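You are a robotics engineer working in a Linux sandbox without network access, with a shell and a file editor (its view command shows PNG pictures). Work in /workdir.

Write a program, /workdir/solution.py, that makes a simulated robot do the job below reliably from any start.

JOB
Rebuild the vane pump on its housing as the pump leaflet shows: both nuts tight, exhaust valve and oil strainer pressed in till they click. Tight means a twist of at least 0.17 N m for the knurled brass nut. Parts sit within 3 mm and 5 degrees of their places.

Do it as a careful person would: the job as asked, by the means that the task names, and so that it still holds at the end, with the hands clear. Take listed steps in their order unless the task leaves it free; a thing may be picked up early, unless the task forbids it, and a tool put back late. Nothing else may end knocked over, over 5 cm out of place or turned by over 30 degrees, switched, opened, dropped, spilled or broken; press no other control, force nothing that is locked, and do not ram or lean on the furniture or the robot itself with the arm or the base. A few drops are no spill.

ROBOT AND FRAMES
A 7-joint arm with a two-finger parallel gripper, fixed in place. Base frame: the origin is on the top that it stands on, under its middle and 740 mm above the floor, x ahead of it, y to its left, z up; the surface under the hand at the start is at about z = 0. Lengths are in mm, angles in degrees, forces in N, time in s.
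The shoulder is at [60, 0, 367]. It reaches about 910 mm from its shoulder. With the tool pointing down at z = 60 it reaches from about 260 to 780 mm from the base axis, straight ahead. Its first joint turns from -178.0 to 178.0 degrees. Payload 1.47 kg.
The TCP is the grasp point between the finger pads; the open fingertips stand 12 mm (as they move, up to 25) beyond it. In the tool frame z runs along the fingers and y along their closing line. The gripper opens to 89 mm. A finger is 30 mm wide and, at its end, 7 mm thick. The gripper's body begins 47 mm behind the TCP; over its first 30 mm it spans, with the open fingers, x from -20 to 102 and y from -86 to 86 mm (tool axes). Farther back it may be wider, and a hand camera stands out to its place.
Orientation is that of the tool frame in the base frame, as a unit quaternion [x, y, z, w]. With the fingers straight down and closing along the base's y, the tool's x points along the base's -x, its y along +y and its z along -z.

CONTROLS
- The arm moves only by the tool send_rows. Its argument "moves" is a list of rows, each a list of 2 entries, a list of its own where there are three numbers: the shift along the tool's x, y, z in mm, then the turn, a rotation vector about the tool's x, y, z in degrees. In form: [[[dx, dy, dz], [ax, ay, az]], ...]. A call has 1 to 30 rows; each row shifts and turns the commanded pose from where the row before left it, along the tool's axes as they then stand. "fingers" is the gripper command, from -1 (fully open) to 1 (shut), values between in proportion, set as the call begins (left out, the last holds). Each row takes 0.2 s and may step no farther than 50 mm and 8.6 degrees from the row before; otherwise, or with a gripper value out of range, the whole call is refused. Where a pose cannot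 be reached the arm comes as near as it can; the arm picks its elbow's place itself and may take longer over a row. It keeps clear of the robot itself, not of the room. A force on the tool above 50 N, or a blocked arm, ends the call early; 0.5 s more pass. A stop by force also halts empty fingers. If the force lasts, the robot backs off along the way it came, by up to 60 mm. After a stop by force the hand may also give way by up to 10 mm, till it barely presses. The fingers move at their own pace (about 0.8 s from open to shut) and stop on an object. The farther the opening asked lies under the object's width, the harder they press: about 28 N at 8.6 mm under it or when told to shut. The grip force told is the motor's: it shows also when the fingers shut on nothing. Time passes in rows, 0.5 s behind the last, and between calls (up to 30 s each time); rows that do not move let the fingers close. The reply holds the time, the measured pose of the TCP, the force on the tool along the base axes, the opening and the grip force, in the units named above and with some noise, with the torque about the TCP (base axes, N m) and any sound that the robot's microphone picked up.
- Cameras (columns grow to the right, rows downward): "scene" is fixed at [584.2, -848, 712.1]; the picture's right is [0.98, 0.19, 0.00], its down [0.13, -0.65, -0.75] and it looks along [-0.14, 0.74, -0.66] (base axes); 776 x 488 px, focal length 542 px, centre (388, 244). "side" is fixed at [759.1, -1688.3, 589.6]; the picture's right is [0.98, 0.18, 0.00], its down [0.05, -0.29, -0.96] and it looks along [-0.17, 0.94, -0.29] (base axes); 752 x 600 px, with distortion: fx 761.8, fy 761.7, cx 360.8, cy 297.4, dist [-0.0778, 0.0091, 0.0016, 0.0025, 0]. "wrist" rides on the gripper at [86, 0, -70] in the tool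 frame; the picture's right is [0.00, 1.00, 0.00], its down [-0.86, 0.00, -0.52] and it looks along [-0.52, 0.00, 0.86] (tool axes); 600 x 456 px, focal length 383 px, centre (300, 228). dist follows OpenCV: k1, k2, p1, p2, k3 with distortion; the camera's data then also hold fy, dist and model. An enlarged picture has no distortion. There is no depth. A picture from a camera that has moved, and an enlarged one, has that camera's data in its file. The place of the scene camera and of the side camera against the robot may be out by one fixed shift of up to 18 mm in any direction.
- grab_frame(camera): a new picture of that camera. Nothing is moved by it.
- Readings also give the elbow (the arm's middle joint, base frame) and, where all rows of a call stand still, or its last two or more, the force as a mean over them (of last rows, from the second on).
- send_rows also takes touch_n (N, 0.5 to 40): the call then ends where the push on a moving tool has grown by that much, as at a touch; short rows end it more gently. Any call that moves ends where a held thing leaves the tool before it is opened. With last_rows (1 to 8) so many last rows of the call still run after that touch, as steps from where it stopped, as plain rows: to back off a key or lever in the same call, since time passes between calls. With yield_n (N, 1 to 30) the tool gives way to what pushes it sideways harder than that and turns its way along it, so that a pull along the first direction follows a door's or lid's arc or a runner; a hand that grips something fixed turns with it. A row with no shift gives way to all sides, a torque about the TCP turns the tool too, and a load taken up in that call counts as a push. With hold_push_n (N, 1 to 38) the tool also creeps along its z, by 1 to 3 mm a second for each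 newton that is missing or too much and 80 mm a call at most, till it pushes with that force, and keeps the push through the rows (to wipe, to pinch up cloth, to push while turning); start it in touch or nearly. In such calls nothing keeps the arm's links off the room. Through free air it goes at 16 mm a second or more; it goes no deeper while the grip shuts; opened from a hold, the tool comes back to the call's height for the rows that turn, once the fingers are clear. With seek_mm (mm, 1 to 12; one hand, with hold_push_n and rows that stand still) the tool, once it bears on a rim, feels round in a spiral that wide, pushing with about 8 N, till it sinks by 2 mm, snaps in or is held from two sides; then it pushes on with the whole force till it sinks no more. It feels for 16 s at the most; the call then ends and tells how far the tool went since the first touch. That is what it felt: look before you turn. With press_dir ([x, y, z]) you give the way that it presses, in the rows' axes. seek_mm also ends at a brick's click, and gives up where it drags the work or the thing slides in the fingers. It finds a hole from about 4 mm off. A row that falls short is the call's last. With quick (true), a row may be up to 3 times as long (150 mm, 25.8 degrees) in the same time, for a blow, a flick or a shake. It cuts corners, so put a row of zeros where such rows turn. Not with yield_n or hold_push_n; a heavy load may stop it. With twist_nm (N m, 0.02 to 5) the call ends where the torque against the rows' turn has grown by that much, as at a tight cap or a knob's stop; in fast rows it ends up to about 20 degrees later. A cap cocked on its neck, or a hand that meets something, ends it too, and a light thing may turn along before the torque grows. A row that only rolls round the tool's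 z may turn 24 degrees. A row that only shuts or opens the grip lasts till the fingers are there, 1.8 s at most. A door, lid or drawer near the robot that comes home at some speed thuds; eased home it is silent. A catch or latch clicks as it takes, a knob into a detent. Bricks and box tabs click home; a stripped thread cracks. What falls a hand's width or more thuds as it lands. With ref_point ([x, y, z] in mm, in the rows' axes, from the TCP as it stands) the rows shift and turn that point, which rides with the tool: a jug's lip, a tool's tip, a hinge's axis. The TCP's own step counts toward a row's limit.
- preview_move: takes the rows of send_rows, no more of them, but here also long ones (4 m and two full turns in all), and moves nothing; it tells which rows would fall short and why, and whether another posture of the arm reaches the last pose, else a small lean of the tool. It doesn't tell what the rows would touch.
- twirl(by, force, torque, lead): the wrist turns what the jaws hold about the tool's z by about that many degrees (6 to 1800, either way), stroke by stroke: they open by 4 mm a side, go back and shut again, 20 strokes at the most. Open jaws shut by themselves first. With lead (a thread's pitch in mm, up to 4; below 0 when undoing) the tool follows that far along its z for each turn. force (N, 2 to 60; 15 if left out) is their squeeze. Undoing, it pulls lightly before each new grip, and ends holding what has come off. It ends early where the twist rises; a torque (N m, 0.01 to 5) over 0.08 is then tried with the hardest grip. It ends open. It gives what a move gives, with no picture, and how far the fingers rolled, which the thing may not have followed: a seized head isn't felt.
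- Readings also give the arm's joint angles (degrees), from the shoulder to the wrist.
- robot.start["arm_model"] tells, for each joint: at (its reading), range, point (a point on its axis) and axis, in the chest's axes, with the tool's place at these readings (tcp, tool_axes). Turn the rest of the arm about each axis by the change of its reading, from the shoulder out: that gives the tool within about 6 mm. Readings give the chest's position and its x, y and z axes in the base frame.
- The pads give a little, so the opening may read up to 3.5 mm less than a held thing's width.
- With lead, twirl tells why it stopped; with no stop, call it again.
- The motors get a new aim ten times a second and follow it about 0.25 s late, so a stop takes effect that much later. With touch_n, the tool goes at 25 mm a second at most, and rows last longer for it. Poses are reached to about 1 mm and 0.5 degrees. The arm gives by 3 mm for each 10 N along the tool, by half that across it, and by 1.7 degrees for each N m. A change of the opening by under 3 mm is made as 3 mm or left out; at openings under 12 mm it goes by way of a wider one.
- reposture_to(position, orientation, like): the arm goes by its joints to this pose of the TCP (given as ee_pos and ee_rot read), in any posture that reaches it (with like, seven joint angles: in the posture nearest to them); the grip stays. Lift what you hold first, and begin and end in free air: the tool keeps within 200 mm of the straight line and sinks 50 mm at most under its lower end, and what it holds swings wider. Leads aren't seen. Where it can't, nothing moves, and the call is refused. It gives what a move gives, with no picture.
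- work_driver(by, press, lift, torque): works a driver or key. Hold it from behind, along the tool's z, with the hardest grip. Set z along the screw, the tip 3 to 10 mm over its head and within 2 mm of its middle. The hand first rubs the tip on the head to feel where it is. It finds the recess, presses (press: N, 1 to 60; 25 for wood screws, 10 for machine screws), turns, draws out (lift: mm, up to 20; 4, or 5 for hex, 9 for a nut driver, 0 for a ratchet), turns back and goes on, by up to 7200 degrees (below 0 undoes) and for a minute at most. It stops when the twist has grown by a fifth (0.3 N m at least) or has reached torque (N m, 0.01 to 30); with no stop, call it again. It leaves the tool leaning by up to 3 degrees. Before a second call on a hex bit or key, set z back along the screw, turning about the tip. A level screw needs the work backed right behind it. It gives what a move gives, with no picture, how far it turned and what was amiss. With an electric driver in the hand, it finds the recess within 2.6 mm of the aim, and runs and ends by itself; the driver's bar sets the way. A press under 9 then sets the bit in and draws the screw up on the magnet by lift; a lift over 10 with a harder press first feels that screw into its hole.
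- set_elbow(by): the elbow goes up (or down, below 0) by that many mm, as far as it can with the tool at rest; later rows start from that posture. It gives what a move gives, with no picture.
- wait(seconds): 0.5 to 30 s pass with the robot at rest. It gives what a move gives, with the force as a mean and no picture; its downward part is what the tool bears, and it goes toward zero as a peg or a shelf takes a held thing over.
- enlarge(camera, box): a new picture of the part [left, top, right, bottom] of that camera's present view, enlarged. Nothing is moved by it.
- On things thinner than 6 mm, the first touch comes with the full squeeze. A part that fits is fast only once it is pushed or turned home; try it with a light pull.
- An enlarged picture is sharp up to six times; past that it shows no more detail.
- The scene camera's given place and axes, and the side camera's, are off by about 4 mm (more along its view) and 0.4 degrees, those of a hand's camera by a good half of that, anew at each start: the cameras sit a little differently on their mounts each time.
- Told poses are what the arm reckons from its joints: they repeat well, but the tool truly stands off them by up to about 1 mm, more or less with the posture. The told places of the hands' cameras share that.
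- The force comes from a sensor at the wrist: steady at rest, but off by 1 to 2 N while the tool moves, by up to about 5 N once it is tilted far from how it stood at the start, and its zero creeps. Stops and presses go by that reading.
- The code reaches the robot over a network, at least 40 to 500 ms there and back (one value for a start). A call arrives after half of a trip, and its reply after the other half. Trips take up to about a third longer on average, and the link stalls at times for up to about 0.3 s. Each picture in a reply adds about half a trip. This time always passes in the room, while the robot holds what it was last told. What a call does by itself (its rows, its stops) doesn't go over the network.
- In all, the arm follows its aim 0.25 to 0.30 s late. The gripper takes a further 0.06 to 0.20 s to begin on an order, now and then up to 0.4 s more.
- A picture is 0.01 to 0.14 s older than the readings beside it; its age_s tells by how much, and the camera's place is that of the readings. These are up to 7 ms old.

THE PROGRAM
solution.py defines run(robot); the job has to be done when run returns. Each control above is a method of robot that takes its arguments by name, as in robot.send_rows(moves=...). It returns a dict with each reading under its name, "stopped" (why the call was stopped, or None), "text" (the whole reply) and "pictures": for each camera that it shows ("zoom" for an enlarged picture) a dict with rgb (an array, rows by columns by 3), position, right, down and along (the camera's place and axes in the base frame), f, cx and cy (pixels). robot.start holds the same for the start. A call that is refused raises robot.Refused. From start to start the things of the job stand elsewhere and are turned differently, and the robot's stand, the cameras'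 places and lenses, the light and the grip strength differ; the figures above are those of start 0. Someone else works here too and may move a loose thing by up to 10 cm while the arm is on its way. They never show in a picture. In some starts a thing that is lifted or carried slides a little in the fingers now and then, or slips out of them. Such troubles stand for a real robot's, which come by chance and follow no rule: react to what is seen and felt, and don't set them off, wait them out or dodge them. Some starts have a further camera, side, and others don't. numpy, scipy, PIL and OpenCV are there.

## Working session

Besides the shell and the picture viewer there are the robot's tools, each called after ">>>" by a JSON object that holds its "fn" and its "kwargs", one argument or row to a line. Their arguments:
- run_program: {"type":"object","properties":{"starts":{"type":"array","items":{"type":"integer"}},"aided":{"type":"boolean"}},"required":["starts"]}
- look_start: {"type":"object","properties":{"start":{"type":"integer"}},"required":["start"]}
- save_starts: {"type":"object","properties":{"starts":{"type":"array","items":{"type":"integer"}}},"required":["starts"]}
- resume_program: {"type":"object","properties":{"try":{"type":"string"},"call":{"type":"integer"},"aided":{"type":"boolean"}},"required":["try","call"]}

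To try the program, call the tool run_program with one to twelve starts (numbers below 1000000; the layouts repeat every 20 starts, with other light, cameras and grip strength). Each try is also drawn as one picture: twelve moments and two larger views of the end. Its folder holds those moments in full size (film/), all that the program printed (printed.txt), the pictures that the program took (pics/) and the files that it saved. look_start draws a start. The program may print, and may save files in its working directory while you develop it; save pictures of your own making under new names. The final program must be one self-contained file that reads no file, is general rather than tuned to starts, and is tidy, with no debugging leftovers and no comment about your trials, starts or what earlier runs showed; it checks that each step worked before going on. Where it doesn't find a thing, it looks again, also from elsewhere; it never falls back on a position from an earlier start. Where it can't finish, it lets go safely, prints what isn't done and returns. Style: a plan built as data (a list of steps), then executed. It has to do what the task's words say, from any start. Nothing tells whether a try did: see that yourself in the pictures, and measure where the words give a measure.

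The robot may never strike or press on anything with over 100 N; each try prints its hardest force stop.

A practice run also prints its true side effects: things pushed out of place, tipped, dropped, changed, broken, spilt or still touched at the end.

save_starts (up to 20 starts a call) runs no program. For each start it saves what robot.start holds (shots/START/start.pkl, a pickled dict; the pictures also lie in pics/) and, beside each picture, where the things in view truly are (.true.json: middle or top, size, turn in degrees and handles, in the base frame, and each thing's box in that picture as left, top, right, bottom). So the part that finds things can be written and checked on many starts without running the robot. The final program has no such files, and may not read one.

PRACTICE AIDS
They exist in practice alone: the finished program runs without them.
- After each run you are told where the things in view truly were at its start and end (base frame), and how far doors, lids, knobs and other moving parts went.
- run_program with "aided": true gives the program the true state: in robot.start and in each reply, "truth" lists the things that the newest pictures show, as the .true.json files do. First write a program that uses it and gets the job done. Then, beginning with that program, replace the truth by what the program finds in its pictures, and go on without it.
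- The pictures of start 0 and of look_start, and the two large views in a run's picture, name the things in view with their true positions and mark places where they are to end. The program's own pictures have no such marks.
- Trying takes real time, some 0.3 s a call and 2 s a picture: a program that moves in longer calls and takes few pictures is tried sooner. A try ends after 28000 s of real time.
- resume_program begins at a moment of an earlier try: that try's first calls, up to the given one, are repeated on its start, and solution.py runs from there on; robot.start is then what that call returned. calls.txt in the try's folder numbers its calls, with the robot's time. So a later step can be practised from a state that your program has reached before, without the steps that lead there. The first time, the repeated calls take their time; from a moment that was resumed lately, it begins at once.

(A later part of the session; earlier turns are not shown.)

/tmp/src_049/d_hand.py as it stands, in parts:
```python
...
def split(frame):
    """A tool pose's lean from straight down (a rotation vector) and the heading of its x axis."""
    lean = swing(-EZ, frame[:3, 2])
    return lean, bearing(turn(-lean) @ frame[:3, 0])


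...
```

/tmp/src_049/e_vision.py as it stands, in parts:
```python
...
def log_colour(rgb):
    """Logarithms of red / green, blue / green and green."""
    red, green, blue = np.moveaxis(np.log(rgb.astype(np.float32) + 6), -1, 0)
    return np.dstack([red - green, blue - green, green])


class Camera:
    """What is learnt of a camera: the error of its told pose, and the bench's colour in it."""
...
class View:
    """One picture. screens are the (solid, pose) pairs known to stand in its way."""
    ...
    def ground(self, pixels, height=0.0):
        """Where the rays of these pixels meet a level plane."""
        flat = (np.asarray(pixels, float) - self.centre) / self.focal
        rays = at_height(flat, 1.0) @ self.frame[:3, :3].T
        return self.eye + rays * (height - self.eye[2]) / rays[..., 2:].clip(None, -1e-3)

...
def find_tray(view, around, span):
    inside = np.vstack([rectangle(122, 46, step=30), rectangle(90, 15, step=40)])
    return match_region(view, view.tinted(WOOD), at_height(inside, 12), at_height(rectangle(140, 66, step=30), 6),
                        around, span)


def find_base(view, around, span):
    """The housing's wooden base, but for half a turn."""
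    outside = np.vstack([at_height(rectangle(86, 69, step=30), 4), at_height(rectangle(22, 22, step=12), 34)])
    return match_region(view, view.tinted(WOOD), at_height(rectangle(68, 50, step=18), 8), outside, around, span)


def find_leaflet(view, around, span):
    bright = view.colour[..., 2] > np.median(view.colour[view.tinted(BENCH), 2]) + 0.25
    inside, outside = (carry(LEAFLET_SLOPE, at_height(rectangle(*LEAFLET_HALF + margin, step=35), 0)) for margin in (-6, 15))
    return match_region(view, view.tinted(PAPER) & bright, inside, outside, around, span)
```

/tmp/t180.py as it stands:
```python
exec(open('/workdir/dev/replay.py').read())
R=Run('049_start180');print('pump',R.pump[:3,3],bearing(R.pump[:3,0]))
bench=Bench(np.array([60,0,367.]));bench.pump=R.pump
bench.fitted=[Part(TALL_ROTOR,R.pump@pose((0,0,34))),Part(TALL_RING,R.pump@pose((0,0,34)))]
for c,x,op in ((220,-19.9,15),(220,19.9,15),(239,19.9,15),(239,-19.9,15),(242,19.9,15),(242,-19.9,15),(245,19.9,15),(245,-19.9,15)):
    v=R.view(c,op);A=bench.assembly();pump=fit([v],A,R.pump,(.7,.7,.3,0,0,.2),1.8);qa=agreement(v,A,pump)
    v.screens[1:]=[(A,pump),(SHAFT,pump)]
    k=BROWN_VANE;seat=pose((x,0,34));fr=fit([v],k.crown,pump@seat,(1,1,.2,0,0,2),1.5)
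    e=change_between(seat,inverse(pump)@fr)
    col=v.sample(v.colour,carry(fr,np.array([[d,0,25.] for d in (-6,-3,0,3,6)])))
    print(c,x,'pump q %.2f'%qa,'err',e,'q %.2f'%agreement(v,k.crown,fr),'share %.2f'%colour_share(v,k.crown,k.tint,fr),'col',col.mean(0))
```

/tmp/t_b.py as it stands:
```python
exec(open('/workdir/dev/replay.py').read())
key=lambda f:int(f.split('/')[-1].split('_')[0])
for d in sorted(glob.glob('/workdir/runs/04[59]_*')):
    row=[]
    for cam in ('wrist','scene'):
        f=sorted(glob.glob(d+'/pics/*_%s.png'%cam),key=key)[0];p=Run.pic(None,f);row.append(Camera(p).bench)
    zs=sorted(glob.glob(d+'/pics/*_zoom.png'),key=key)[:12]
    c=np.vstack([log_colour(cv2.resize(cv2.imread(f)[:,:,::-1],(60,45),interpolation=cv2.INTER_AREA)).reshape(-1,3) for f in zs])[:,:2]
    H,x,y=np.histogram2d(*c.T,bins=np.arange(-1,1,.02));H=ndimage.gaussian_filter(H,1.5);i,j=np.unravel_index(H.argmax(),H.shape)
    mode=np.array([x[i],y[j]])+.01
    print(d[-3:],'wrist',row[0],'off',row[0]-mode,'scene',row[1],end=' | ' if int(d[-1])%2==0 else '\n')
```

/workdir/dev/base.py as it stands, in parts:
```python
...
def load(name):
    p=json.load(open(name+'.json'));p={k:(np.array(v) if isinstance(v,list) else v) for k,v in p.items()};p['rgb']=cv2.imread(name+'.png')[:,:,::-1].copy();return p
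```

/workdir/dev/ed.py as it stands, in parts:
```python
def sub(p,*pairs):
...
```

```bash
cd /workdir && cat src/e_vision.py
```

```text
# ---------------------------------------------------------------- pictures

def log_colour(rgb):
    """Logarithms of red / green, blue / green and green."""
    red, green, blue = np.moveaxis(np.log(rgb.astype(np.float32) + 6), -1, 0)
    return np.dstack([red - green, blue - green, green])


class Camera:
    """What is learnt of a camera: the error of its told pose, and the bench's colour in it."""

    def __init__(self, picture):
        self.error = np.zeros(6)
        colours = log_colour(cv2.blur(picture["rgb"], (5, 5)))[::4, ::4].reshape(-1, 3)
        greenish = (colours[:, :2] < -0.1).all(1) & (colours[:, 0] < np.percentile(colours[:, 0], 8) + 0.08)
        self.bench = np.median(colours[greenish] if greenish.any() else colours, 0)[:2]


class View:
    """One picture. screens are the (solid, pose) pairs known to stand in its way."""

    def __init__(self, picture, camera):
        axes = np.column_stack([picture[key] for key in ("right", "down", "along")])
        self.told = pose(picture["position"], Rotation.from_matrix(axes).as_matrix())
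        self.camera, self.screens = camera, []
        self.focal, self.centre = picture["f"], np.array([picture["cx"], picture["cy"]]) - 0.5
        self.rgb = np.ascontiguousarray(picture["rgb"])
        self.size = np.array(self.rgb.shape[1::-1])
        self.tone = cv2.GaussianBlur(np.sqrt(self.rgb.astype(np.float32) + 8), (0, 0), 0.8)
        self.grain = float(np.median(np.linalg.norm(self.tone[::3, 2:] - self.tone[::3, :-2], axis=2)))
        self.colour = log_colour(cv2.GaussianBlur(self.rgb, (0, 0), 1.0))
        self.colour[..., :2] -= camera.bench
        self.fields = {}

    @property
    def frame(self):
        return self.told @ nudged(np.eye(4), self.camera.error)

    @property
    def tool(self):
        """The tool's pose, for a picture from the hand's camera."""
        return self.told @ inverse(CAMERA)

    @property
    def eye(self):
        return self.frame[:3, 3]

    def project(self, points):
        local = carry(inverse(self.frame), points)
        return local[..., :2] / local[..., 2:].clip(1e-3) * self.focal + self.centre

    def ground(self, pixels, height=0.0):
        """Where the rays of these pixels meet a level plane."""
        flat = (np.asarray(pixels, float) - self.centre) / self.focal
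        rays = at_height(flat, 1.0) @ self.frame[:3, :3].T
        return self.eye + rays * (height - self.eye[2]) / rays[..., 2:].clip(None, -1e-3)

    def scale(self, point):
        """Pixels to the millimetre at a point."""
        return self.focal / max(carry(inverse(self.frame), point)[2], 1.0)

    def holds(self, pixels, border=3):
        return ((pixels >= border) & (pixels <= self.size - 1 - border)).all(-1)

    def shows(self, points, border=3):
        seen = self.holds(self.project(points), border)
        for solid, frame in self.screens:
            back = inverse(frame)
            seen[seen] = ~solid.hides(carry(back, points[seen]), carry(back, self.eye))
        return seen

    def sample(self, image, points):
        cell = np.rint(self.project(points).clip(0, self.size - 1)).astype(int)
        return image[cell[..., 1], cell[..., 0]]

    def tinted(self, tint):
        tint = np.asarray(tint)
        return ((self.colour[..., :2] > tint[:, 0]) & (self.colour[..., :2] < tint[:, 1])).all(2)

    def field(self, shrink):
        """Edge directions as double-angle vectors of length up to 1, in a picture shrunk that many times."""
        if shrink not in self.fields:
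            tone = cv2.resize(self.tone, None, fx=1 / shrink, fy=1 / shrink, interpolation=cv2.INTER_AREA)
            gx, gy = cv2.Sobel(tone, -1, 1, 0) / 4, cv2.Sobel(tone, -1, 0, 1) / 4
            xx, yy, xy = (gx * gx).sum(2), (gy * gy).sum(2), (gx * gy).sum(2)
            field = np.dstack([xx - yy, 2 * xy]) / (xx + yy + max(0.7, 4 * self.grain) ** 2)[..., None]
            self.fields[shrink] = cv2.GaussianBlur(field, (0, 0), 0.7)
        return self.fields[shrink]

    def outline(self, shape, frame, exact=True):
        """The shape's edges that can be seen: their points, pixels and normals in the picture."""
        eye = carry(inverse(frame), self.eye)
        local, tangents = shape.edges(eye)
        points = carry(frame, local)
        if exact:
            seen = self.shows(points)
            seen[seen] = ~shape.hides(local[seen], eye)
            points, tangents = points[seen], tangents[seen]
        pixels = self.project(points)
        along = unit(self.project(points + 0.1 * tangents @ frame[:3, :3].T) - pixels)
        return points, pixels, along[:, ::-1] * (1, -1)

    def edge_offsets(self, pixels, normals, reach):
        """Distance along each normal to the likeliest edge within reach, and that edge's weight."""
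        steps = np.arange(-int(reach) - 2, int(reach) + 3.0)
        across = pixels[:, None] + steps[:, None] * normals[:, None]
        profile = 0
        for side in (-2, -1, 0, 1, 2):
            at = np.float32(across + side * (normals[:, ::-1] * (-1, 1))[:, None])
            profile = profile + cv2.remap(self.tone, at, None, cv2.INTER_LINEAR, borderMode=cv2.BORDER_REPLICATE) / 5
        slope = np.linalg.norm(profile[:, 2:] - profile[:, :-2], axis=2)
        before, here, after, steps = slope[:, :-2], slope[:, 1:-1], slope[:, 2:], steps[2:-2]
        peaks = here * ((here >= before) & (here >= after) & (here > max(0.25, 2.0 * self.grain)))
        best = np.arange(len(pixels)), (np.sqrt(peaks) * np.exp(-(steps / reach) ** 2)).argmax(1)
        fine = 0.5 * (before[best] - after[best]) / (before[best] - 2 * here[best] + after[best] - 1e-6)
        return steps[best[1]] + fine.clip(-0.5, 0.5), np.minimum(peaks[best] / 1.2, 1.0)


# ---------------------------------------------------------------- fitting shapes to pictures

def edge_equations(view, shape, frame, reach):
    """Linear equations, in pixels, for a change of the shape's pose (6) and of the camera's error (6)."""
    points, pixels, normals = view.outline(shape, frame)
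    if len(points) == 0:
        return np.zeros((0, 12)), np.zeros(0), np.zeros(0)
    offsets, weights = view.edge_offsets(pixels, normals, reach)
    local = carry(inverse(view.frame), points)
    pull = np.column_stack([normals, -(normals * local[:, :2]).sum(1) / local[:, 2]]) * view.focal / local[:, 2:]
    push = pull @ view.frame[:3, :3].T
    return np.hstack([push, np.radians(np.cross(points - frame[:3, 3], push)),
                      -pull, -np.radians(np.cross(local, pull))]), offsets, weights


def fit(views, shape, frame, slack, reach=2.0, camera_slack=None):
    """Moves a shape's pose till its edges lie on those of the pictures.

    slack says how far the pose may be out: six sizes (shift, turn) in base axes, or a matrix
    with such a change in each column. With camera_slack, the camera's error is fitted too.
    """
    slack = np.diag(slack) if np.ndim(slack) == 1 else slack
    basis = np.zeros((12, 12))
    basis[:6, :6] = slack
    if camera_slack is not None:
        basis[6:, 6:] = np.diag(camera_slack)
    total = np.zeros(12)
    span = np.clip(reach * views[0].scale(frame[:3, 3]), 3, 45)
    for pixels in np.append(np.geomspace(span, 2.5, 3 + int(np.log2(span))), 2.5):
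        parts = [edge_equations(view, shape, frame, pixels) for view in views]
        rows, offsets, weights = (np.concatenate(column) for column in zip(*parts))
        rows, step = rows @ basis, np.zeros(12)
        for width in np.geomspace(pixels / 2, max(0.6, pixels / 8), 5):
            trust = weights / (1 + ((offsets - rows @ step) / width) ** 2) / (1 + width) ** 2
            step = np.linalg.solve(rows.T * trust @ rows + np.eye(12), rows.T * trust @ offsets - total)
        total += step
        frame = nudged(frame, (basis @ step)[:6])
        views[0].camera.error += (basis @ step)[6:]
    return frame


def agreement(view, shape, frame, fewest=20):
    """The share of a shape's visible edges that the picture has in the same place."""
    points, pixels, normals = view.outline(shape, frame)
    if len(points) == 0:
        return 0.0
    near = max(1.0, 0.25 * view.scale(frame[:3, 3]))
    offsets, weights = view.edge_offsets(pixels, normals, 2 * near + 1)
    return float(((abs(offsets) < near) * np.minimum(3 * weights, 1)).sum() / max(len(points), fewest))


def best_matches(view, shape, frames, span, count=3):
    """Slides each pose level by up to span; gives the best matches that are turned differently."""
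    middle = carry(frames[0], shape.middle)
    scale = view.scale(middle)
    shrink = max(1, int(round(scale * (0.9 if shape.radius > 25 else 0.55))))
    field = view.field(shrink)
    steps = np.arange(-int(span * scale / shrink) - 1, int(span * scale / shrink) + 2)
    shifts = np.stack(np.meshgrid(steps, steps), -1).reshape(-1, 2)
    flat = isinstance(shape.solids[0], Prism)
    found = []
    for frame in frames:
        _, pixels, normals = view.outline(shape, frame, exact=not flat)
        if len(pixels) < 12:
            continue
        thin = len(pixels) // 110 + 1
        pixels, (nx, ny) = pixels[::thin], normals[::thin].T
        cells = np.rint((pixels + 0.5) / shrink - 0.5).astype(int) + shifts[:, None]
        cells = cells.clip(0, np.array(field.shape[1::-1]) - 1)
        scores = (field[cells[..., 1], cells[..., 0]] * np.stack([nx * nx - ny * ny, 2 * nx * ny], 1)).sum(2).mean(1)
        middle = carry(frame, shape.middle)
        moved = view.ground(view.project(middle) + shrink * shifts[scores.argmax()], middle[2])
        found.append((scores.max(), shifted(frame, moved - middle)))
    best = []
    for _, frame in sorted(found, key=lambda match: -match[0]):
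        if len(best) < count and all(np.linalg.norm(change_between(other, frame)[3:]) > 30 for other in best):
            best.append(frame)
    return best


def circle_centres(view, radii, height, count=8):
    """The likeliest centres of level, concentric circles with these radii."""
    cell = 1.0 if max(radii) > 20 else 0.6
    corners = view.ground(np.array([(0, 0), (1, 0), (0, 1), (1, 1)]) * view.size, height)[:, :2]
    middle = view.ground(view.size / 2, height)[:2]
    low, high = np.maximum(corners.min(0), middle - 300), np.minimum(corners.max(0), middle + 300)
    plane = at_height(grid(low, high, cell), height)
    pixels = np.float32(view.project(plane))
    blur = max(0.1, 0.4 * cell * view.scale(np.append(middle, height)))
    tone = cv2.remap(cv2.GaussianBlur(view.tone, (0, 0), blur), pixels, None, cv2.INTER_LINEAR)
    gx, gy = cv2.Sobel(tone, -1, 1, 0) / 4, cv2.Sobel(tone, -1, 0, 1) / 4
    xx, yy, xy = (gx * gx).sum(2), (gy * gy).sum(2), (gx * gy).sum(2)
    weight = np.float32(cv2.erode(np.uint8(view.holds(pixels)), np.ones((3, 3))) / (xx + yy + 0.6))
    steps = np.arange(-int(max(radii) / cell) - 3, int(max(radii) / cell) + 4)
    offset = steps + 1j * steps[:, None]
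    kernel = sum(np.exp(-0.5 * (abs(offset) - r / cell) ** 2) / np.sqrt(r) for r in radii)
    kernel = kernel / kernel.sum() * np.exp(2j * np.angle(offset))
    response = (cv2.filter2D((xx - yy) * weight, -1, kernel.real, borderType=cv2.BORDER_CONSTANT)
                + cv2.filter2D(2 * xy * weight, -1, kernel.imag, borderType=cv2.BORDER_CONSTANT))
    peaks = (response == ndimage.maximum_filter(response, int(min(max(radii), 13) / cell))) & (response > 0.2)
    return plane[peaks][np.argsort(-response[peaks])[:count]]


def blob_centres(view, tint, radius, count=6):
    """The centres of patches of a colour, of about the size of a part with that radius."""
    scale = view.scale(view.ground(view.size / 2))
    mask = cv2.morphologyEx(np.uint8(view.tinted(tint)), cv2.MORPH_OPEN, np.ones((int(scale) * 2 + 1,) * 2))
    _, _, stats, centres = cv2.connectedComponentsWithStats(mask)
    found = []
    for stat, centre in zip(stats[1:], centres[1:]):
        point = view.ground(centre, radius / 2)
        area = stat[cv2.CC_STAT_AREA] / (radius * view.scale(point)) ** 2
        if 0.15 < area < 6:
            found.append((abs(np.log(area / 1.7)), point))
    return [point for _, point in sorted(found, key=lambda blob: blob[0])[:count]]


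def colour_share(view, shape, tint, frame):
    """How much of a shape's upper side, if it lay in this pose, has a colour in the picture."""
    points = carry(frame, shape.middle + 0.86 * (shape.skin[::3] - shape.middle))
    points = points[view.shows(points) & (points[:, 2] >= np.percentile(points[:, 2], 70) - 3)]
    colours = view.sample(view.colour, points)[:, :2]
    return ((colours > tint[:, 0]) & (colours < tint[:, 1])).all(1).sum() / max(len(points), 1)


def match_region(view, mask, inside, outside, around, span):
    """The level pose near a point that best puts the inside points on a mask and the others off it."""
    mask = cv2.GaussianBlur(np.float32(mask), (0, 0), 1.5)
    points = np.vstack([inside, outside])
    signs = np.concatenate([np.full(len(inside), 1 / len(inside)), np.full(len(outside), -1 / len(outside))])
    best = (-1.0, np.array([*around[:2], 0.0]), 0.0)
    for reach, step, yaws in ((span, 12, np.arange(0, 360, 6)), (15, 3, np.arange(-6, 6.1, 1))):
        places = best[1] + at_height(grid((-reach, -reach), (reach, reach), step).reshape(-1, 2), 0.0)
        for yaw in best[2] + yaws:
            scores = view.sample(mask, places[:, None] + points @ turn(EZ * yaw).T) @ signs
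            if scores.max() > best[0]:
                best = (scores.max(), places[scores.argmax()], yaw)
    return pose(best[1], yaw=best[2]), best[0]


WOOD = [(0.27, 0.62), (-0.5, -0.04)]
PAPER = [(0.1, 0.33), (0.03, 0.36)]
BENCH = [(-0.12, 0.075), (-0.13, 0.09)]


def find_tray(view, around, span):
    inside = np.vstack([rectangle(122, 46, step=30), rectangle(90, 15, step=40)])
    return match_region(view, view.tinted(WOOD), at_height(inside, 12), at_height(rectangle(140, 66, step=30), 6),
                        around, span)


def find_base(view, around, span):
    """The housing's wooden base, but for half a turn."""
    outside = np.vstack([at_height(rectangle(86, 69, step=30), 4), at_height(rectangle(22, 22, step=12), 34)])
    return match_region(view, view.tinted(WOOD), at_height(rectangle(68, 50, step=18), 8), outside, around, span)


def find_leaflet(view, around, span):
    bright = view.colour[..., 2] > np.median(view.colour[view.tinted(BENCH), 2]) + 0.25
    inside, outside = (carry(LEAFLET_SLOPE, at_height(rectangle(*LEAFLET_HALF + margin, step=35), 0)) for margin in (-6, 15))
    return match_region(view, view.tinted(PAPER) & bright, inside, outside, around, span)
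```

```bash
cd /workdir && python3 /tmp/t_b.py 2>&1 | tail -30; grep -n "Camera(" src/*.py; ls runs | sed 's/_start.*//' | sort | uniq -c | tail -20; ls shots | wc -l
```

```text
160 wrist [-0.24 -0.21] off [-0.01  0.  ] scene [-0.25 -0.23] | 161 wrist [-0.22 -0.26] off [-0.01 -0.01] scene [-0.22 -0.28]
162 wrist [-0.19 -0.26] off [0.02 0.01] scene [-0.2 -0.3] | 163 wrist [-0.18 -0.29] off [-0.01 -0.  ] scene [-0.21 -0.27]
164 wrist [-0.27 -0.21] off [-0. -0.] scene [-0.25 -0.24] | 165 wrist [-0.2  -0.27] off [ 0.01 -0.  ] scene [-0.27 -0.25]
166 wrist [-0.23 -0.23] off [-0.  0.] scene [-0.28 -0.24] | 167 wrist [-0.23 -0.28] off [-0.02 -0.03] scene [-0.25 -0.27]
168 wrist [-0.26 -0.23] off [-0.01 -0.  ] scene [-0.26 -0.25] | 169 wrist [-0.24 -0.24] off [0.01 0.01] scene [-0.25 -0.26]
170 wrist [-0.27 -0.15] off [ 0.02 -0.  ] scene [-0.28 -0.18] | 171 wrist [-0.2  -0.26] off [-0.01 -0.01] scene [-0.24 -0.25]
172 wrist [-0.22 -0.22] off [0.01 0.01] scene [-0.22 -0.25] | 173 wrist [-0.22 -0.26] off [-0.01  0.01] scene [-0.26 -0.27]
174 wrist [-0.21 -0.3 ] off [0.   0.01] scene [-0.16 -0.35] | 175 wrist [-0.18 -0.26] off [0.01 0.01] scene [-0.22 -0.27]
176 wrist [-0.23 -0.21] off [ 0. -0.] scene [-0.32 -0.2 ] | 177 wrist [-0.24 -0.24] off [-0.01 -0.01] scene [-0.24 -0.25]
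178 wrist [-0.25 -0.24] off [-0.   -0.01] scene [-0.24 -0.26] | 179 wrist [-0.27 -0.22] off [-0.02 -0.01] scene [-0.29 -0.22]
180 wrist [-0.15 -0.64] off [-0.18 -0.23] scene [-0.27 -0.26] | 183 wrist [-0.25 -0.26] off [-0.   -0.01] scene [-0.22 -0.29]
185 wrist [-0.22 -0.29] off [ 0.01 -0.  ] scene [-0.26 -0.29]
191 wrist [-0.2  -0.22] off [0.03 0.01] scene [-0.23 -0.24]
src/g_world.py:244:        self.wrist, self.scene = (Camera(robot.start["pictures"][name]) for name in ("wrist", "scene"))
      1 030
      1 031
     12 032
      1 033
      1 034
     12 035
      1 036
     12 037
      1 038
     12 039
      1 040
     12 041
      6 042
      6 043
      4 044
     12 045
      2 046
      2 047
      3 048
     12 049
20
```

```bash
cd /workdir && grep -n "tint\|colour" src/[cfghiz]_*.py | cut -c1-200
```

```text
src/c_parts.py:78:    about its middle that leave it the same. tint bounds its colour against the bench, as
src/c_parts.py:84:    def __init__(self, name, shape, grips, tint, rests=(EZ,), twins=(), circles=(), centre=(0, 0), perch=0.0,
src/c_parts.py:86:        self.name, self.shape, self.grips, self.tint, self.rare = name, shape, grips, np.array(tint), rare
src/c_parts.py:149:def vane_kind(name, height, depth, tint):
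src/c_parts.py:155:    return Kind(name, Shape(Block(10, 2.5, height, 0.6)), grips, tint, (EZ, EY, EX), (EX, EY, EZ),
src/g_world.py:125:        bare[bare] = view.sample(cv2.medianBlur(np.uint8(view.tinted(BENCH)), 3), self.cells[bare])
src/g_world.py:147:    return agreement(view, kind.shape, frame) * min(1.0, 0.4 + 1.5 * colour_share(view, kind.shape, kind.tint, frame)) * shown ** 2
src/g_world.py:208:        marks += [(centre, kind.shape.middle, rests) for centre in blob_centres(view, kind.tint, kind.shape.radius)]
src/g_world.py:219:            if mark is not kind.face or colour_share(view, kind.shape, kind.tint, frames[0]) > 0.2:
src/i_work.py:544:        coloured = kind is STRAINER or colour_share(view, kind.crown, kind.tint, frame) > 0.3
src/i_work.py:545:        note('sight', height, error, quality, colour_share(view, kind.crown, kind.tint, frame))
src/i_work.py:546:        if quality > 0.5 and coloured and np.linalg.norm(error[:3]) < 2.5:
```

View /workdir/runs/049_start180/pics/000_wrist.png

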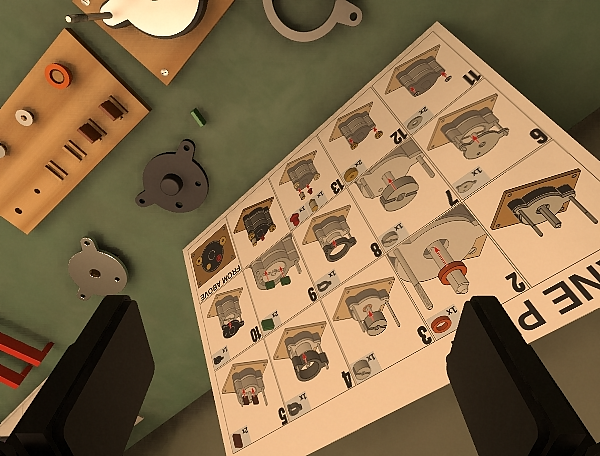

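```bash
cd /workdir && ls runs/049_start180/pics | head -5; sed -n 235,330p src/g_world.py; sed -n 520,575p src/i_work.py
```

```text
000_scene.json
000_scene.png
000_side.json
000_side.png
000_wrist.json
            kept.append(part)
    return kept


class Eyes:
    """Takes pictures, and moves the hand's camera to where it can."""

    def __init__(self, robot, arm, bench):
        self.robot, self.arm, self.bench = robot, arm, bench
        self.wrist, self.scene = (Camera(robot.start["pictures"][name]) for name in ("wrist", "scene"))

    def overview(self):
        return View(self.robot.grab_frame(camera="scene")["pictures"]["scene"], self.scene)

    def snap(self, point, radius):
        """An enlarged picture from the hand's camera of all within radius of a point."""
        lens = self.robot.start["pictures"]["wrist"]
        size = np.array(lens["rgb"].shape[1::-1])
        local = carry(inverse(self.arm.tool @ CAMERA), point)
        centre = local[:2] / local[2] * lens["f"] + (lens["cx"], lens["cy"])
        half = size / 2 * np.clip(radius / local[2] * lens["f"] / (size[1] / 2), 1 / 6, 1)
        centre = centre.clip(half, size - half)
        box = np.rint([*(centre - half), *(centre + half)]).astype(int).tolist()
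        picture = self.robot.enlarge(camera="wrist", box=box)["pictures"]["zoom"]
        view = View(picture, self.wrist)
        view.screens.append((hand_at(self.arm.opening), view.tool))
        self.arm.agree_with(view.tool)
        return view

    def viewpoints(self, point, distance, sides, slant):
        """Tool poses that show a point from a distance, best first; sides are the bearings to look along."""
        kinematics, screen, options = self.arm.kinematics, self.bench.screen(), []
        around = point + CORNERS * (7, 7, 1.5) + EZ * TRAY_TOP * (point[2] < 1)
        for way, angle in product(range(0, 360, 20), range(8, 60, 10)):
            frame = tool_pose((0, 0, 0), way + 180, np.cross(-EZ, at_height(polar(angle - 19, way), 0.0)))
            eye = point - distance * np.array([*polar(np.sin(np.radians(angle)), way), -np.cos(np.radians(angle))])
            frame = shifted(frame, eye - (frame @ CAMERA)[:3, 3])
            roll = wrap(kinematics.azimuth(frame) - way - 180)
            astray = max(0.0, np.linalg.norm((frame - self.bench.pump)[:2, 3]) - 300)
            if abs(roll) < 160 and astray < 300 and kinematics.within_reach(frame):
                cost = 4 * abs(angle - slant) + astray + 0.3 * abs(roll - self.arm.joints[6])
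                cost += 3 * min((abs(wrap(way - side)) for side in sides), default=0) + 500 * screen.hides(around, eye).mean()
                options.append((cost, frame))
        return [frame for _, frame in sorted(options, key=lambda option: option[0])]

    def look(self, point, radius, distance, sides=(), slant=28.0):
        obstacles, hand = self.bench.obstacles(), hand_at(self.arm.opening)
        roomy = (frame for frame in self.viewpoints(point, distance, sides, slant) if obstacles.hand_room(hand, frame) > 20)
        for frame in islice(roomy, 16):
            try:
                self.arm.travel(frame, obstacles)
            except NoWay:
                continue
            return self.snap(point, radius)
        raise NoWay("there is no place to look from")

    def screened(self, view):
        view.screens.append((self.bench.screen(), np.eye(4)))
        return view


class Finder:
    """Looks for the things of the job and keeps the bench's lists up to date; fallen are the kinds that may lie anyhow."""

    def __init__(self, eyes, kinds):
        self.eyes, self.arm, self.bench, self.kinds = eyes, eyes.arm, eyes.bench, kinds
        self.promise, self.fallen = None, set()

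    def find_fixtures(self):
        """Finds housing, tray, leaflet and bench."""
        bench, view = self.bench, self.eyes.overview()
        base, score = find_base(view, view.ground(view.size / 2), 500)
        bench.pump = base
        bench.tray, tray_score = find_tray(view, base[:3, 3], 400)
        bench.leaflet, leaflet_score = find_leaflet(view, base[:3, 3], 420)
        note('fixtures', score, tray_score, leaflet_score)
        if min(score, tray_score, leaflet_score) < 0.35:
            raise Trouble("housing, tray and leaflet are not all to be seen")
        self.outline_bench(view)
        self.measure_housing()
        error = (carry(bench.pump, (*BASE.loops[0].mean(0), 0)) - base[:3, 3]) * (1, 1, 0)
        bench.tray, bench.leaflet = shifted(bench.tray, error), shifted(bench.leaflet, error)
        self.eyes.scene.error[:3] += error @ view.told[:3, :3]
        self.outline_bench(view)
        corners = carry(bench.leaflet, [EX * side * (LEAFLET_HALF[0] - 50) for side in (-1, 1)])
        bench.tray = self.measure_fixture(TRAY, bench.tray, [bench.tray[:3, 3]])
        bench.leaflet = self.measure_fixture(LEAFLET, bench.leaflet, sorted(corners, key=np.linalg.norm))

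    def measure_fixture(self, shape, frame, points):
        """Improves the pose of tray or leaflet by a look at one of these points; printed lines are left out."""
        for point in points:
            with suppress(NoWay):
                view = self.eyes.look(point, 160, 430)
                view.tone = cv2.morphologyEx(view.tone, cv2.MORPH_CLOSE, np.ones((7, 7)))
                better = fit([view], shape, frame, (6, 6, 0, 0, 0, 2), 12)
                note('fixture', change_between(frame, better), agreement(view, shape, better))
            if arm.clicked or self.height(step) < step.proud - 0.9:
                return
        raise Trouble(f"the {step.kind.name} does not enter its port")

    def press_in(self, step):
        """Starts a plug in while it is still in the grip, then presses it flat with the shut fingers; it has to click."""
        arm = self.arm
        if self.hand.holding():
            self.start_in(step)
        self.touch_top(step, step.proud)
        arm.bear(FIRMEST, lambda: arm.clicked and arm.force[2] > 24)
        note('press', self.fingertip_height(), arm.force, arm.clicked)
        if not arm.clicked and abs(self.fingertip_height() - step.seat[2] - step.kind.face[2] + 0.5) > 0.7:
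            raise Trouble(f"the {step.kind.name} does not click")

    def sight(self, view, step, height):
        """The step's part, if the view shows it at that height above its seat."""
        kind, seat = step.kind, shifted(self.seat_of(step), EZ * height)
        view.screens[1:] = [(kind.shape, self.pump @ seat)]
        self.measure_pump(view)
        view.screens[1:] = [(self.bench.assembly(), self.pump), (SHAFT, self.pump)]
        frame = fit([view], kind.crown, self.pump @ seat, (1, 1, 0.2, 0, 0, 2), 1.5)
        found = inverse(self.pump) @ frame
        error, quality = change_between(seat, found), agreement(view, kind.crown, frame)
        coloured = kind is STRAINER or colour_share(view, kind.crown, kind.tint, frame) > 0.3
        note('sight', height, error, quality, colour_share(view, kind.crown, kind.tint, frame))
        if quality > 0.5 and coloured and np.linalg.norm(error[:3]) < 2.5:
            return Part(kind, self.bench.pump @ found, quality - 0.1 * np.linalg.norm(error[:3]))
        return None

    def inspect(self, step):
        """The step's part at or above its seat, as seen from where the hand is or else from either side."""
        point, radius = carry(self.pump @ self.seat_of(step), step.kind.shape.middle), max(45, step.kind.shape.radius + 12)
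        across, heights = bearing(self.pump[:3, 1]), {0} if self.arm.clicked else {0, step.proud}
        for side in (None, across, across + 180):
            view = self.eyes.snap(point, radius) if side is None else self.eyes.look(point, radius, 220, [side])
            if part := best_of(filter(None, (self.sight(view, step, height) for height in heights))):
                return part
        stuck = filter(None, (self.sight(view, step, height) for height in np.arange(2, step.mouth + 1, 2)))
        return best_of(part for part in stuck if part.quality > 0.55)

    def rise_of(self, part, step):
        return part.frame[2, 3] - self.bench.pump[2, 3] - step.seat[2]

    def carry_out(self, step):
        """Does a step, trying again after a mishap, till the part is seen at its seat."""
        hand = self.hand
        hand.spot, self.pump = self.bench.pump[:3, 3], self.bench.pump
        brought = finished = False
        for _ in range(self.TRIES):
            try:
                hand.get_clear()
                part = self.inspect(step) if brought else None
                if part and self.rise_of(part, step) < 1.5 and (finished or not step.finish):
                    return self.bench.fitted.append(part)
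                finished = False
```

```bash
cd /workdir && cat > /tmp/t_b2.py <<'EOF'
exec(open('/workdir/dev/replay.py').read())
np.set_printoptions(precision=2,suppress=True)
def new(rgb):
    colours = log_colour(cv2.blur(rgb, (5, 5)))[::4, ::4].reshape(-1, 3)
    colours = colours[colours[:, 2] > 3.7, :2]
    counts = ndimage.gaussian_filter(np.histogram2d(*colours.T, bins=np.linspace(-1, 1, 101))[0], 1.5)
    common = (np.argwhere((counts == ndimage.maximum_filter(counts, 7)) & (counts > 0.1 * counts.max())) - 49.5) / 50
    greenest = common[(common @ (1, 0.6)).argmin()]
    return np.median(colours[np.linalg.norm(colours - greenest, axis=1) < 0.08], 0)
files={}
for d in sorted(glob.glob('/workdir/runs/*_start*')):
    files[int(d.split('start')[-1])]=d
for d in glob.glob('/workdir/shots/*'): files.setdefault(int(d.split('/')[-1]),d)
print(len(files))
for cam in ('wrist','scene'):
    diffs=[];vals=[];bad=0;n=0
    for s,d in sorted(files.items()):
        fs=sorted(glob.glob(d+'/pics/000_%s.png'%cam))
        if not fs: continue
        rgb=cv2.imread(fs[0])[:,:,::-1].copy();old=Camera({'rgb':rgb}).bench;b=new(rgb);vals.append(b);diffs.append(b-old)
        if abs(b-old).max()>0.025: print(cam,s,'old',old,'new',b)
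        for cast in ((.3,-.2,0),(-.3,.25,0),(.15,.15,0),(-.15,-.15,0),(0,0,-.6),(.3,-.2,-.5),(-.3,.25,-.5),(0,0,.4)):
            g=np.exp([cast[0]+cast[2],cast[2],cast[1]+cast[2]]);r2=np.uint8((rgb*g).clip(0,255));b2=new(r2);n+=1
            if abs(b2-b-cast[:2]).max()>0.09: bad+=1;print('  cast',cam,s,cast,b,b2)
    print(cam,len(vals),'range',np.min(vals,0),np.max(vals,0),'mean diff',np.mean(diffs,0),'bad',bad,n)
EOF
python3 /tmp/t_b2.py 2>&1 | tail -60
```

```text
133
wrist 180 old [-0.15 -0.64] new [ 0.03 -0.41]
wrist 57 range [-0.31 -0.41] [ 0.03 -0.13] mean diff [0. 0.] bad 0 456
scene 57 range [-0.32 -0.35] [-0.16 -0.18] mean diff [0. 0.] bad 0 456
```

```bash
cd /workdir && cat > /tmp/e50.py <<'EOF'
exec(open('/workdir/dev/ed.py').read())
sub('e_vision.py',
('''    """What is learnt of a camera: the error of its told pose, and the bench's colour in it."""
''','''    """What is learnt of a camera: the error of its told pose, and the bench's colour in it.

    Whatever the camera's cast, the bench has the greenest of the picture's common colours.
    """
'''),
('''        greenish = (colours[:, :2] < -0.1).all(1) & (colours[:, 0] < np.percentile(colours[:, 0], 8) + 0.08)
        self.bench = np.median(colours[greenish] if greenish.any() else colours, 0)[:2]
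''','''        colours = colours[colours[:, 2] >= min(3.7, np.median(colours[:, 2])), :2]
        counts = ndimage.gaussian_filter(np.histogram2d(*colours.T, bins=np.linspace(-1, 1, 101))[0], 1.5)
        common = (np.argwhere((counts == ndimage.maximum_filter(counts, 7)) & (counts > 0.1 * counts.max())) - 49.5) / 50
        greenest = common[(common @ (1, 0.6)).argmin()]
        self.bench = np.median(colours[np.linalg.norm(colours - greenest, axis=1) < 0.08], 0)
'''))
EOF
python3 /tmp/e50.py && python3 /tmp/t180.py; python3 /tmp/t_b.py | grep -o "off \[[^]]*\]" | tr '\n' ' '; sed -n 128,200p src/c_parts.py
```

```text
pump [359.48 -77.87   0.  ] -45.13036573762144
220 -19.9 pump q 0.72 err [-0.75 -0.05  0.01  0.    0.   -0.63] q 0.71 share 0.91 col [ 0.48 -0.2   4.12]
220 19.9 pump q 0.72 err [-0.    0.36  0.    0.    0.    0.25] q 0.43 share 0.23 col [ 0.47 -0.08  4.11]
239 19.9 pump q 0.72 err [ 0.66 -0.09 -0.01  0.    0.   -0.3 ] q 0.89 share 1.00 col [ 0.68 -0.28  4.01]
239 -19.9 pump q 0.72 err [ 0.   -0.12  0.    0.    0.    0.06] q 0.15 share 0.80 col [ 0.35 -0.08  4.2 ]
242 19.9 pump q 0.68 err [ 0.82 -0.21  0.01  0.    0.    0.99] q 0.65 share 0.97 col [ 0.59 -0.13  4.24]
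242 -19.9 pump q 0.68 err [-0.66 -0.17  0.02  0.    0.   -0.37] q 0.92 share 1.00 col [ 0.62 -0.18  4.08]
245 19.9 pump q 0.72 err [ 0.66  0.45 -0.03  0.    0.    0.17] q 0.94 share 0.64 col [ 0.61 -0.17  4.09]
245 -19.9 pump q 0.72 err [-0.71  0.57 -0.    0.    0.   -0.53] q 0.93 share 0.81 col [ 0.65 -0.28  3.85]
off [-0.01  0.  ] off [-0.   -0.01] off [0.02 0.01] off [-0.01 -0.  ] off [-0. -0.] off [ 0.01 -0.  ] off [-0.  0.] off [-0.02 -0.03] off [-0.01 -0.  ] off [0.01 0.01] off [0.02 0.  ] off [-0.01 -0.01] off [0.01 0.01] off [-0.01  0.01] off [0.   0.01] off [0.01 0.01] off [ 0. -0.] off [-0.01 -0.01] off [-0. -0.] off [-0.02 -0.01] off [0. 0.] off [-0. -0.] off [ 0.01 -0.  ] off [0.03 0.01]     return [np.array([*polar(1, a), 0.0]) for a in angles]


STEEL = [(-0.03, 0.42), (-0.1, 0.45)]
ANYWHERE = (0, 4, -4, 8, -8, 11, -11)
BETWEEN_EARS = level_ways([90, 80, 100, 70, 110, 60, 120, 52, 128])


def rotor_kind(name, height):
    grip = Grip((0, 0, height - 4), 54, 3, min(16, height - 5), level_ways(range(90, 270, 10)))
    return Kind(name, rotor_shape(height), [grip], STEEL, (EZ, EY), (EX, EY, EZ), circles=[27])


def ring_kind(name, height):
    grips = [Grip((*BODY_CENTRE, height - 4), 2 * BODY_RADIUS, 3, min(16, height - 5), BETWEEN_EARS)]
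    grips += [Grip((*(BODY_CENTRE + polar(33.2, a)), height - 4), 15.5, 3, 14, level_ways([a]), 4, fitting=False, give=6.5)
              for a in (20, 40, 60, 90, 120, 140, 160, 240, 270, 300)]
    return Kind(name, Shape(eared(height, arc(BODY_CENTRE, 31.7))), grips, STEEL, twins=[EY],
                circles=[BODY_RADIUS], centre=BODY_CENTRE)


def vane_kind(name, height, depth, tint):
    grips = [Grip((0, 0, height - 3.5), 5, 2, depth, [EY], 4, ANYWHERE),
             Grip((0, 0, height / 2), 5, 1, 4, [EY], 4, ANYWHERE, fitting=False)]
    edgewise = [(z, 20, EX) for z in (4, height / 2, height - 4)] + [(height / 2, height, EZ)]
    grips += [Grip((0, y, z), width, 1.5, 4, [way], 3, ANYWHERE + (12.5, -12.5), fitting=False)
              for y in (-2, 2) for z, width, way in edgewise]
    return Kind(name, Shape(Block(10, 2.5, height, 0.6)), grips, tint, (EZ, EY, EX), (EX, EY, EZ),
                crown=Shape(Prism([rectangle(9.7, 2.2, step=0.9)], height - 0.2, height)), rare=2)


SEAL = Kind("shaft seal", Shape(Lathe([(12.45, 0), (12.45, 5.7)], [(12.45, 0), (12.45, 5.7), (7.55, 5.7)])),
            [Grip((0, 0, 4.5), 24.9, 1.5, 7.8, give=8.8)], [(0.42, 1.6), (-1.4, -0.08)], twins=[EX],
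            circles=[12.45, 7.55], perch=20)
TALL_ROTOR, SHORT_ROTOR = rotor_kind("tall rotor", 25.8), rotor_kind("short rotor", 15.8)
TALL_RING, SHORT_RING = ring_kind("tall ring", 26), ring_kind("short ring", 16)
BROWN_VANE = vane_kind("brown vane", 25.3, 8.5, [(0.45, 1.3), (-1.2, -0.05)])
GREEN_VANE = vane_kind("green vane", 15.3, 5.8, [(-1.2, -0.1), (-0.9, 0.03)])
PLATE = Kind("middle plate", Shape(eared(6, arc((0, 0), 7.9), arc((0, 31), 3.5))),
             [Grip((*BODY_CENTRE, 4), 2 * BODY_RADIUS, 1.8, 7, BETWEEN_EARS, offsets=ANYWHERE + (12.5, -12.5))],
             STEEL, twins=[EY], circles=[BODY_RADIUS], centre=BODY_CENTRE, perch=12)
COVER = Kind("end cover", Shape(eared(8, arc(VALVE_PORT, 3.55), arc(STRAINER_PORT, 4.55)),
                                Lathe([(12.5, 8), (12.5, 20), (10.5, 22)], flanks=False)),
             [Grip((0, 0, 17), 25, 3, 7.5, level_ways(range(90, 270, 15)), offsets=(0, 6, -6))],
             STEEL, circles=[BODY_RADIUS], centre=BODY_CENTRE)
WASHER = Kind("washer", Shape(Lathe([(9.03, 0), (9.03, 1.6)], [(9.03, 1.6), (3.32, 1.6)], flanks=False)),
              [Grip((0, 0, 1.6), 18, 0.55, 8.5)], STEEL, twins=[EX], circles=[9.03, 3.32], perch=20,
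              crown=Shape(Prism([np.vstack([arc((0, 0), 9.03, 100, 260), arc((0, 0), 9.03, 260, 100)])], 1.4, 1.6)))
NUT = Kind("knurled nut", Shape(Lathe([(7, 0), (7, 4.99), (12.5, 5), (12.5, 15)], [(12.5, 15), (3.32, 15)])),
           [Grip((0, 0, 11), 25, 2.5, 9, offsets=ANYWHERE), Grip((0, 0, 7.5), 25, 2.5, 6, offsets=ANYWHERE, fitting=False)],
           [(0.15, 0.75), (-2.5, -0.15)], (EZ, EX, -EZ), circles=[12.5, 3.32])
VALVE = Kind("exhaust valve",
             Shape(Lathe([(2.1, -7), (3.12, -5.8), (3.12, -0.01), (9.8, 0), (9.8, 2), (6, 5), (6, 15.4),
                          (5.55, 16.45), (4.5, 16.9)], [(2.1, -7), (9.8, 0), (9.8, 2), (6, 5), (5.55, 16.45)])),
             [Grip((0, 0, 12), 12, 2.5, 6, gap=6, offsets=(0, 4, -4, 7, -7, 10.5, -10.5)),
              Grip((0, 0, 1), 19.6, 2, 6, None, 4, ANYWHERE, fitting=False)],
             [(0.8, 3.0), (-0.4, 0.5)], (EZ, leaning(42.3), leaning(106), -EZ))
STRAINER = Kind("oil strainer",
                Shape(Lathe([(3.12, -7), (4.1, -5.8), (4.1, -0.01), (9, 0), (9, 3), (8.5, 3.01), (8.5, 23),
                             (9, 23.01), (9, 24.3), (8.3, 25)], [(3.12, -7), (9, 0), (9, 3), (9, 23), (8.5, 24.9)])),
                [Grip((0, 0, 18), 18, 3, 9, offsets=ANYWHERE), Grip((0, 0, 20.5), 18, 3, 9, offsets=ANYWHERE),
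                 Grip((0, 0, 12), 18, 3, 9, offsets=ANYWHERE, fitting=False)],
                [(0.1, 0.5), (-0.5, 0.35)], (EZ, EX, -EZ))


def lookalikes(kind):
    groups = (TALL_ROTOR, SHORT_ROTOR), (TALL_RING, SHORT_RING, PLATE, COVER), (BROWN_VANE, SEAL)
    return next((group for group in groups if kind in group), (kind,))
```

>>> {"fn": "save_starts", "kwargs": {
  "starts": [5000,5001,5002,5003,5004,5005,5006,5007,5008,5009,5010,5011,5012,5013,5014,5015,5016,5017,5018,5019]
}}

```text
shots/5000: start.pkl, pics/000_scene.true.json, pics/000_wrist.true.json, pics/000_side.true.json
shots/5001: start.pkl, pics/000_scene.true.json, pics/000_wrist.true.json, pics/000_side.true.json
shots/5002: start.pkl, pics/000_scene.true.json, pics/000_wrist.true.json, pics/000_side.true.json
shots/5003: start.pkl, pics/000_scene.true.json, pics/000_wrist.true.json, pics/000_side.true.json
shots/5004: start.pkl, pics/000_scene.true.json, pics/000_wrist.true.json, pics/000_side.true.json
shots/5005: start.pkl, pics/000_scene.true.json, pics/000_wrist.true.json, pics/000_side.true.json
shots/5006: start.pkl, pics/000_scene.true.json, pics/000_wrist.true.json, pics/000_side.true.json
shots/5007: start.pkl, pics/000_scene.true.json, pics/000_wrist.true.json, pics/000_side.true.json
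shots/5008: start.pkl, pics/000_scene.true.json, pics/000_wrist.true.json, pics/000_side.true.json
shots/5009: start.pkl, pics/000_scene.true.json, pics/000_wrist.true.json, pics/000_side.true.json
shots/5010: start.pkl, pics/000_scene.true.json, pics/000_wrist.true.json, pics/000_side.true.json
shots/5011: start.pkl, pics/000_scene.true.json, pics/000_wrist.true.json, pics/000_side.true.json
shots/5012: start.pkl, pics/000_scene.true.json, pics/000_wrist.true.json, pics/000_side.true.json
shots/5013: start.pkl, pics/000_scene.true.json, pics/000_wrist.true.json, pics/000_side.true.json
shots/5014: start.pkl, pics/000_scene.true.json, pics/000_wrist.true.json, pics/000_side.true.json
shots/5015: start.pkl, pics/000_scene.true.json, pics/000_wrist.true.json, pics/000_side.true.json
shots/5016: start.pkl, pics/000_scene.true.json, pics/000_wrist.true.json, pics/000_side.true.json
shots/5017: start.pkl, pics/000_scene.true.json, pics/000_wrist.true.json, pics/000_side.true.json
shots/5018: start.pkl, pics/000_scene.true.json, pics/000_wrist.true.json, pics/000_side.true.json
shots/5019: start.pkl, pics/000_scene.true.json, pics/000_wrist.true.json, pics/000_side.true.json
```

```bash
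cd /workdir && cat > /tmp/t_b3.py <<'EOF'
exec(open('/workdir/dev/replay.py').read())
import pickle
from multiprocessing import Pool
np.set_printoptions(precision=2,suppress=True)
def job(s):
    st=pickle.load(open(f'/workdir/shots/{s}/start.pkl','rb'));P=st['pictures']
    out=f"{s} wrist {Camera(P['wrist']).bench} scene {Camera(P['scene']).bench}"
    ref=None
    for cast in ((0,0,0),(.28,-.18,0),(-.28,.2,0)):
        p=dict(P['scene']);g=np.exp([cast[0]+cast[2],cast[2],cast[1]+cast[2]]);p['rgb']=np.uint8((p['rgb']*g).clip(0,255))
        view=View(p,Camera(p))
        base,a=find_base(view,view.ground(view.size/2),500);tray,b=find_tray(view,base[:3,3],400);leaf,c=find_leaflet(view,base[:3,3],420)
        pos=np.array([base[:2,3],tray[:2,3],leaf[:2,3]])
        if ref is None: ref=pos
        out+=' | %.2f %.2f %.2f d%.0f'%(a,b,c,abs(pos-ref).max())
    return out
with Pool(4) as p: print('\n'.join(p.map(job,range(5000,5020))))
EOF
nproc; timeout 550 python3 /tmp/t_b3.py
```

```text
2
5000 wrist [-0.2  -0.29] scene [-0.21 -0.28] | 0.75 0.94 0.83 d0 | 0.75 0.89 0.78 d3 | 0.76 0.94 0.83 d3
5001 wrist [-0.23 -0.24] scene [-0.26 -0.26] | 0.81 0.99 0.89 d0 | 0.81 0.97 0.54 d9 | 0.82 0.99 0.89 d0
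5002 wrist [-0.26 -0.25] scene [-0.2  -0.31] | 0.81 0.98 0.78 d0 | 0.80 0.80 0.29 d492 | 0.82 0.98 0.78 d0
5003 wrist [-0.22 -0.21] scene [-0.22 -0.28] | 0.75 0.96 0.90 d0 | 0.75 0.96 0.90 d0 | 0.75 0.96 0.90 d0
5004 wrist [-0.12 -0.33] scene [-0.21 -0.3 ] | 0.73 0.94 0.85 d0 | 0.73 0.89 0.46 d15 | 0.73 0.94 0.85 d0
5005 wrist [-0.24 -0.25] scene [-0.26 -0.28] | 0.72 0.96 0.89 d0 | 0.72 0.91 0.46 d9 | 0.72 0.96 0.89 d0
5006 wrist [-0.24 -0.24] scene [-0.2  -0.31] | 0.65 0.89 0.92 d0 | 0.65 0.89 0.64 d3 | 0.66 0.89 0.92 d0
5007 wrist [-0.25 -0.31] scene [-0.22 -0.33] | 0.77 0.83 0.86 d0 | 0.68 0.46 0.27 d456 | 0.77 0.83 0.86 d3
5008 wrist [-0.25 -0.21] scene [-0.25 -0.25] | 0.77 0.93 0.88 d0 | 0.77 0.92 0.88 d0 | 0.77 0.93 0.88 d0
5009 wrist [-0.27 -0.22] scene [-0.25 -0.26] | 0.76 0.89 0.86 d0 | 0.75 0.89 0.49 d9 | 0.76 0.89 0.86 d0
5010 wrist [-0.2  -0.26] scene [-0.22 -0.25] | 0.84 0.97 0.87 d0 | 0.84 0.97 0.87 d0 | 0.85 0.97 0.87 d0
5011 wrist [-0.23 -0.19] scene [-0.23 -0.22] | 0.80 0.97 0.88 d0 | 0.80 0.96 0.67 d3 | 0.80 0.97 0.88 d3
5012 wrist [-0.18 -0.26] scene [-0.23 -0.28] | 0.77 0.84 0.88 d0 | 0.77 0.84 0.88 d3 | 0.77 0.84 0.88 d0
5013 wrist [-0.19 -0.27] scene [-0.19 -0.29] | 0.76 0.95 0.91 d0 | 0.68 0.77 0.25 d543 | 0.76 0.95 0.91 d0
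5014 wrist [-0.22 -0.26] scene [-0.25 -0.26] | 0.70 0.91 0.88 d0 | 0.70 0.91 0.80 d3 | 0.71 0.91 0.88 d3
5015 wrist [-0.23 -0.29] scene [-0.24 -0.3 ] | 0.84 0.99 0.82 d0 | 0.83 0.99 0.82 d0 | 0.83 0.99 0.82 d0
5016 wrist [-0.24 -0.22] scene [-0.26 -0.22] | 0.74 0.96 0.89 d0 | 0.73 0.96 0.89 d0 | 0.74 0.96 0.89 d0
5017 wrist [-0.23 -0.23] scene [-0.26 -0.23] | 0.73 0.96 0.91 d0 | 0.73 0.96 0.91 d3 | 0.73 0.96 0.91 d3
5018 wrist [-0.19 -0.31] scene [-0.22 -0.32] | 0.69 0.91 0.88 d0 | 0.69 0.86 0.43 d15 | 0.70 0.91 0.88 d0
5019 wrist [-0.25 -0.25] scene [-0.26 -0.25] | 0.86 0.99 0.76 d0 | 0.86 0.87 0.31 d9 | 0.87 0.99 0.76 d0
```

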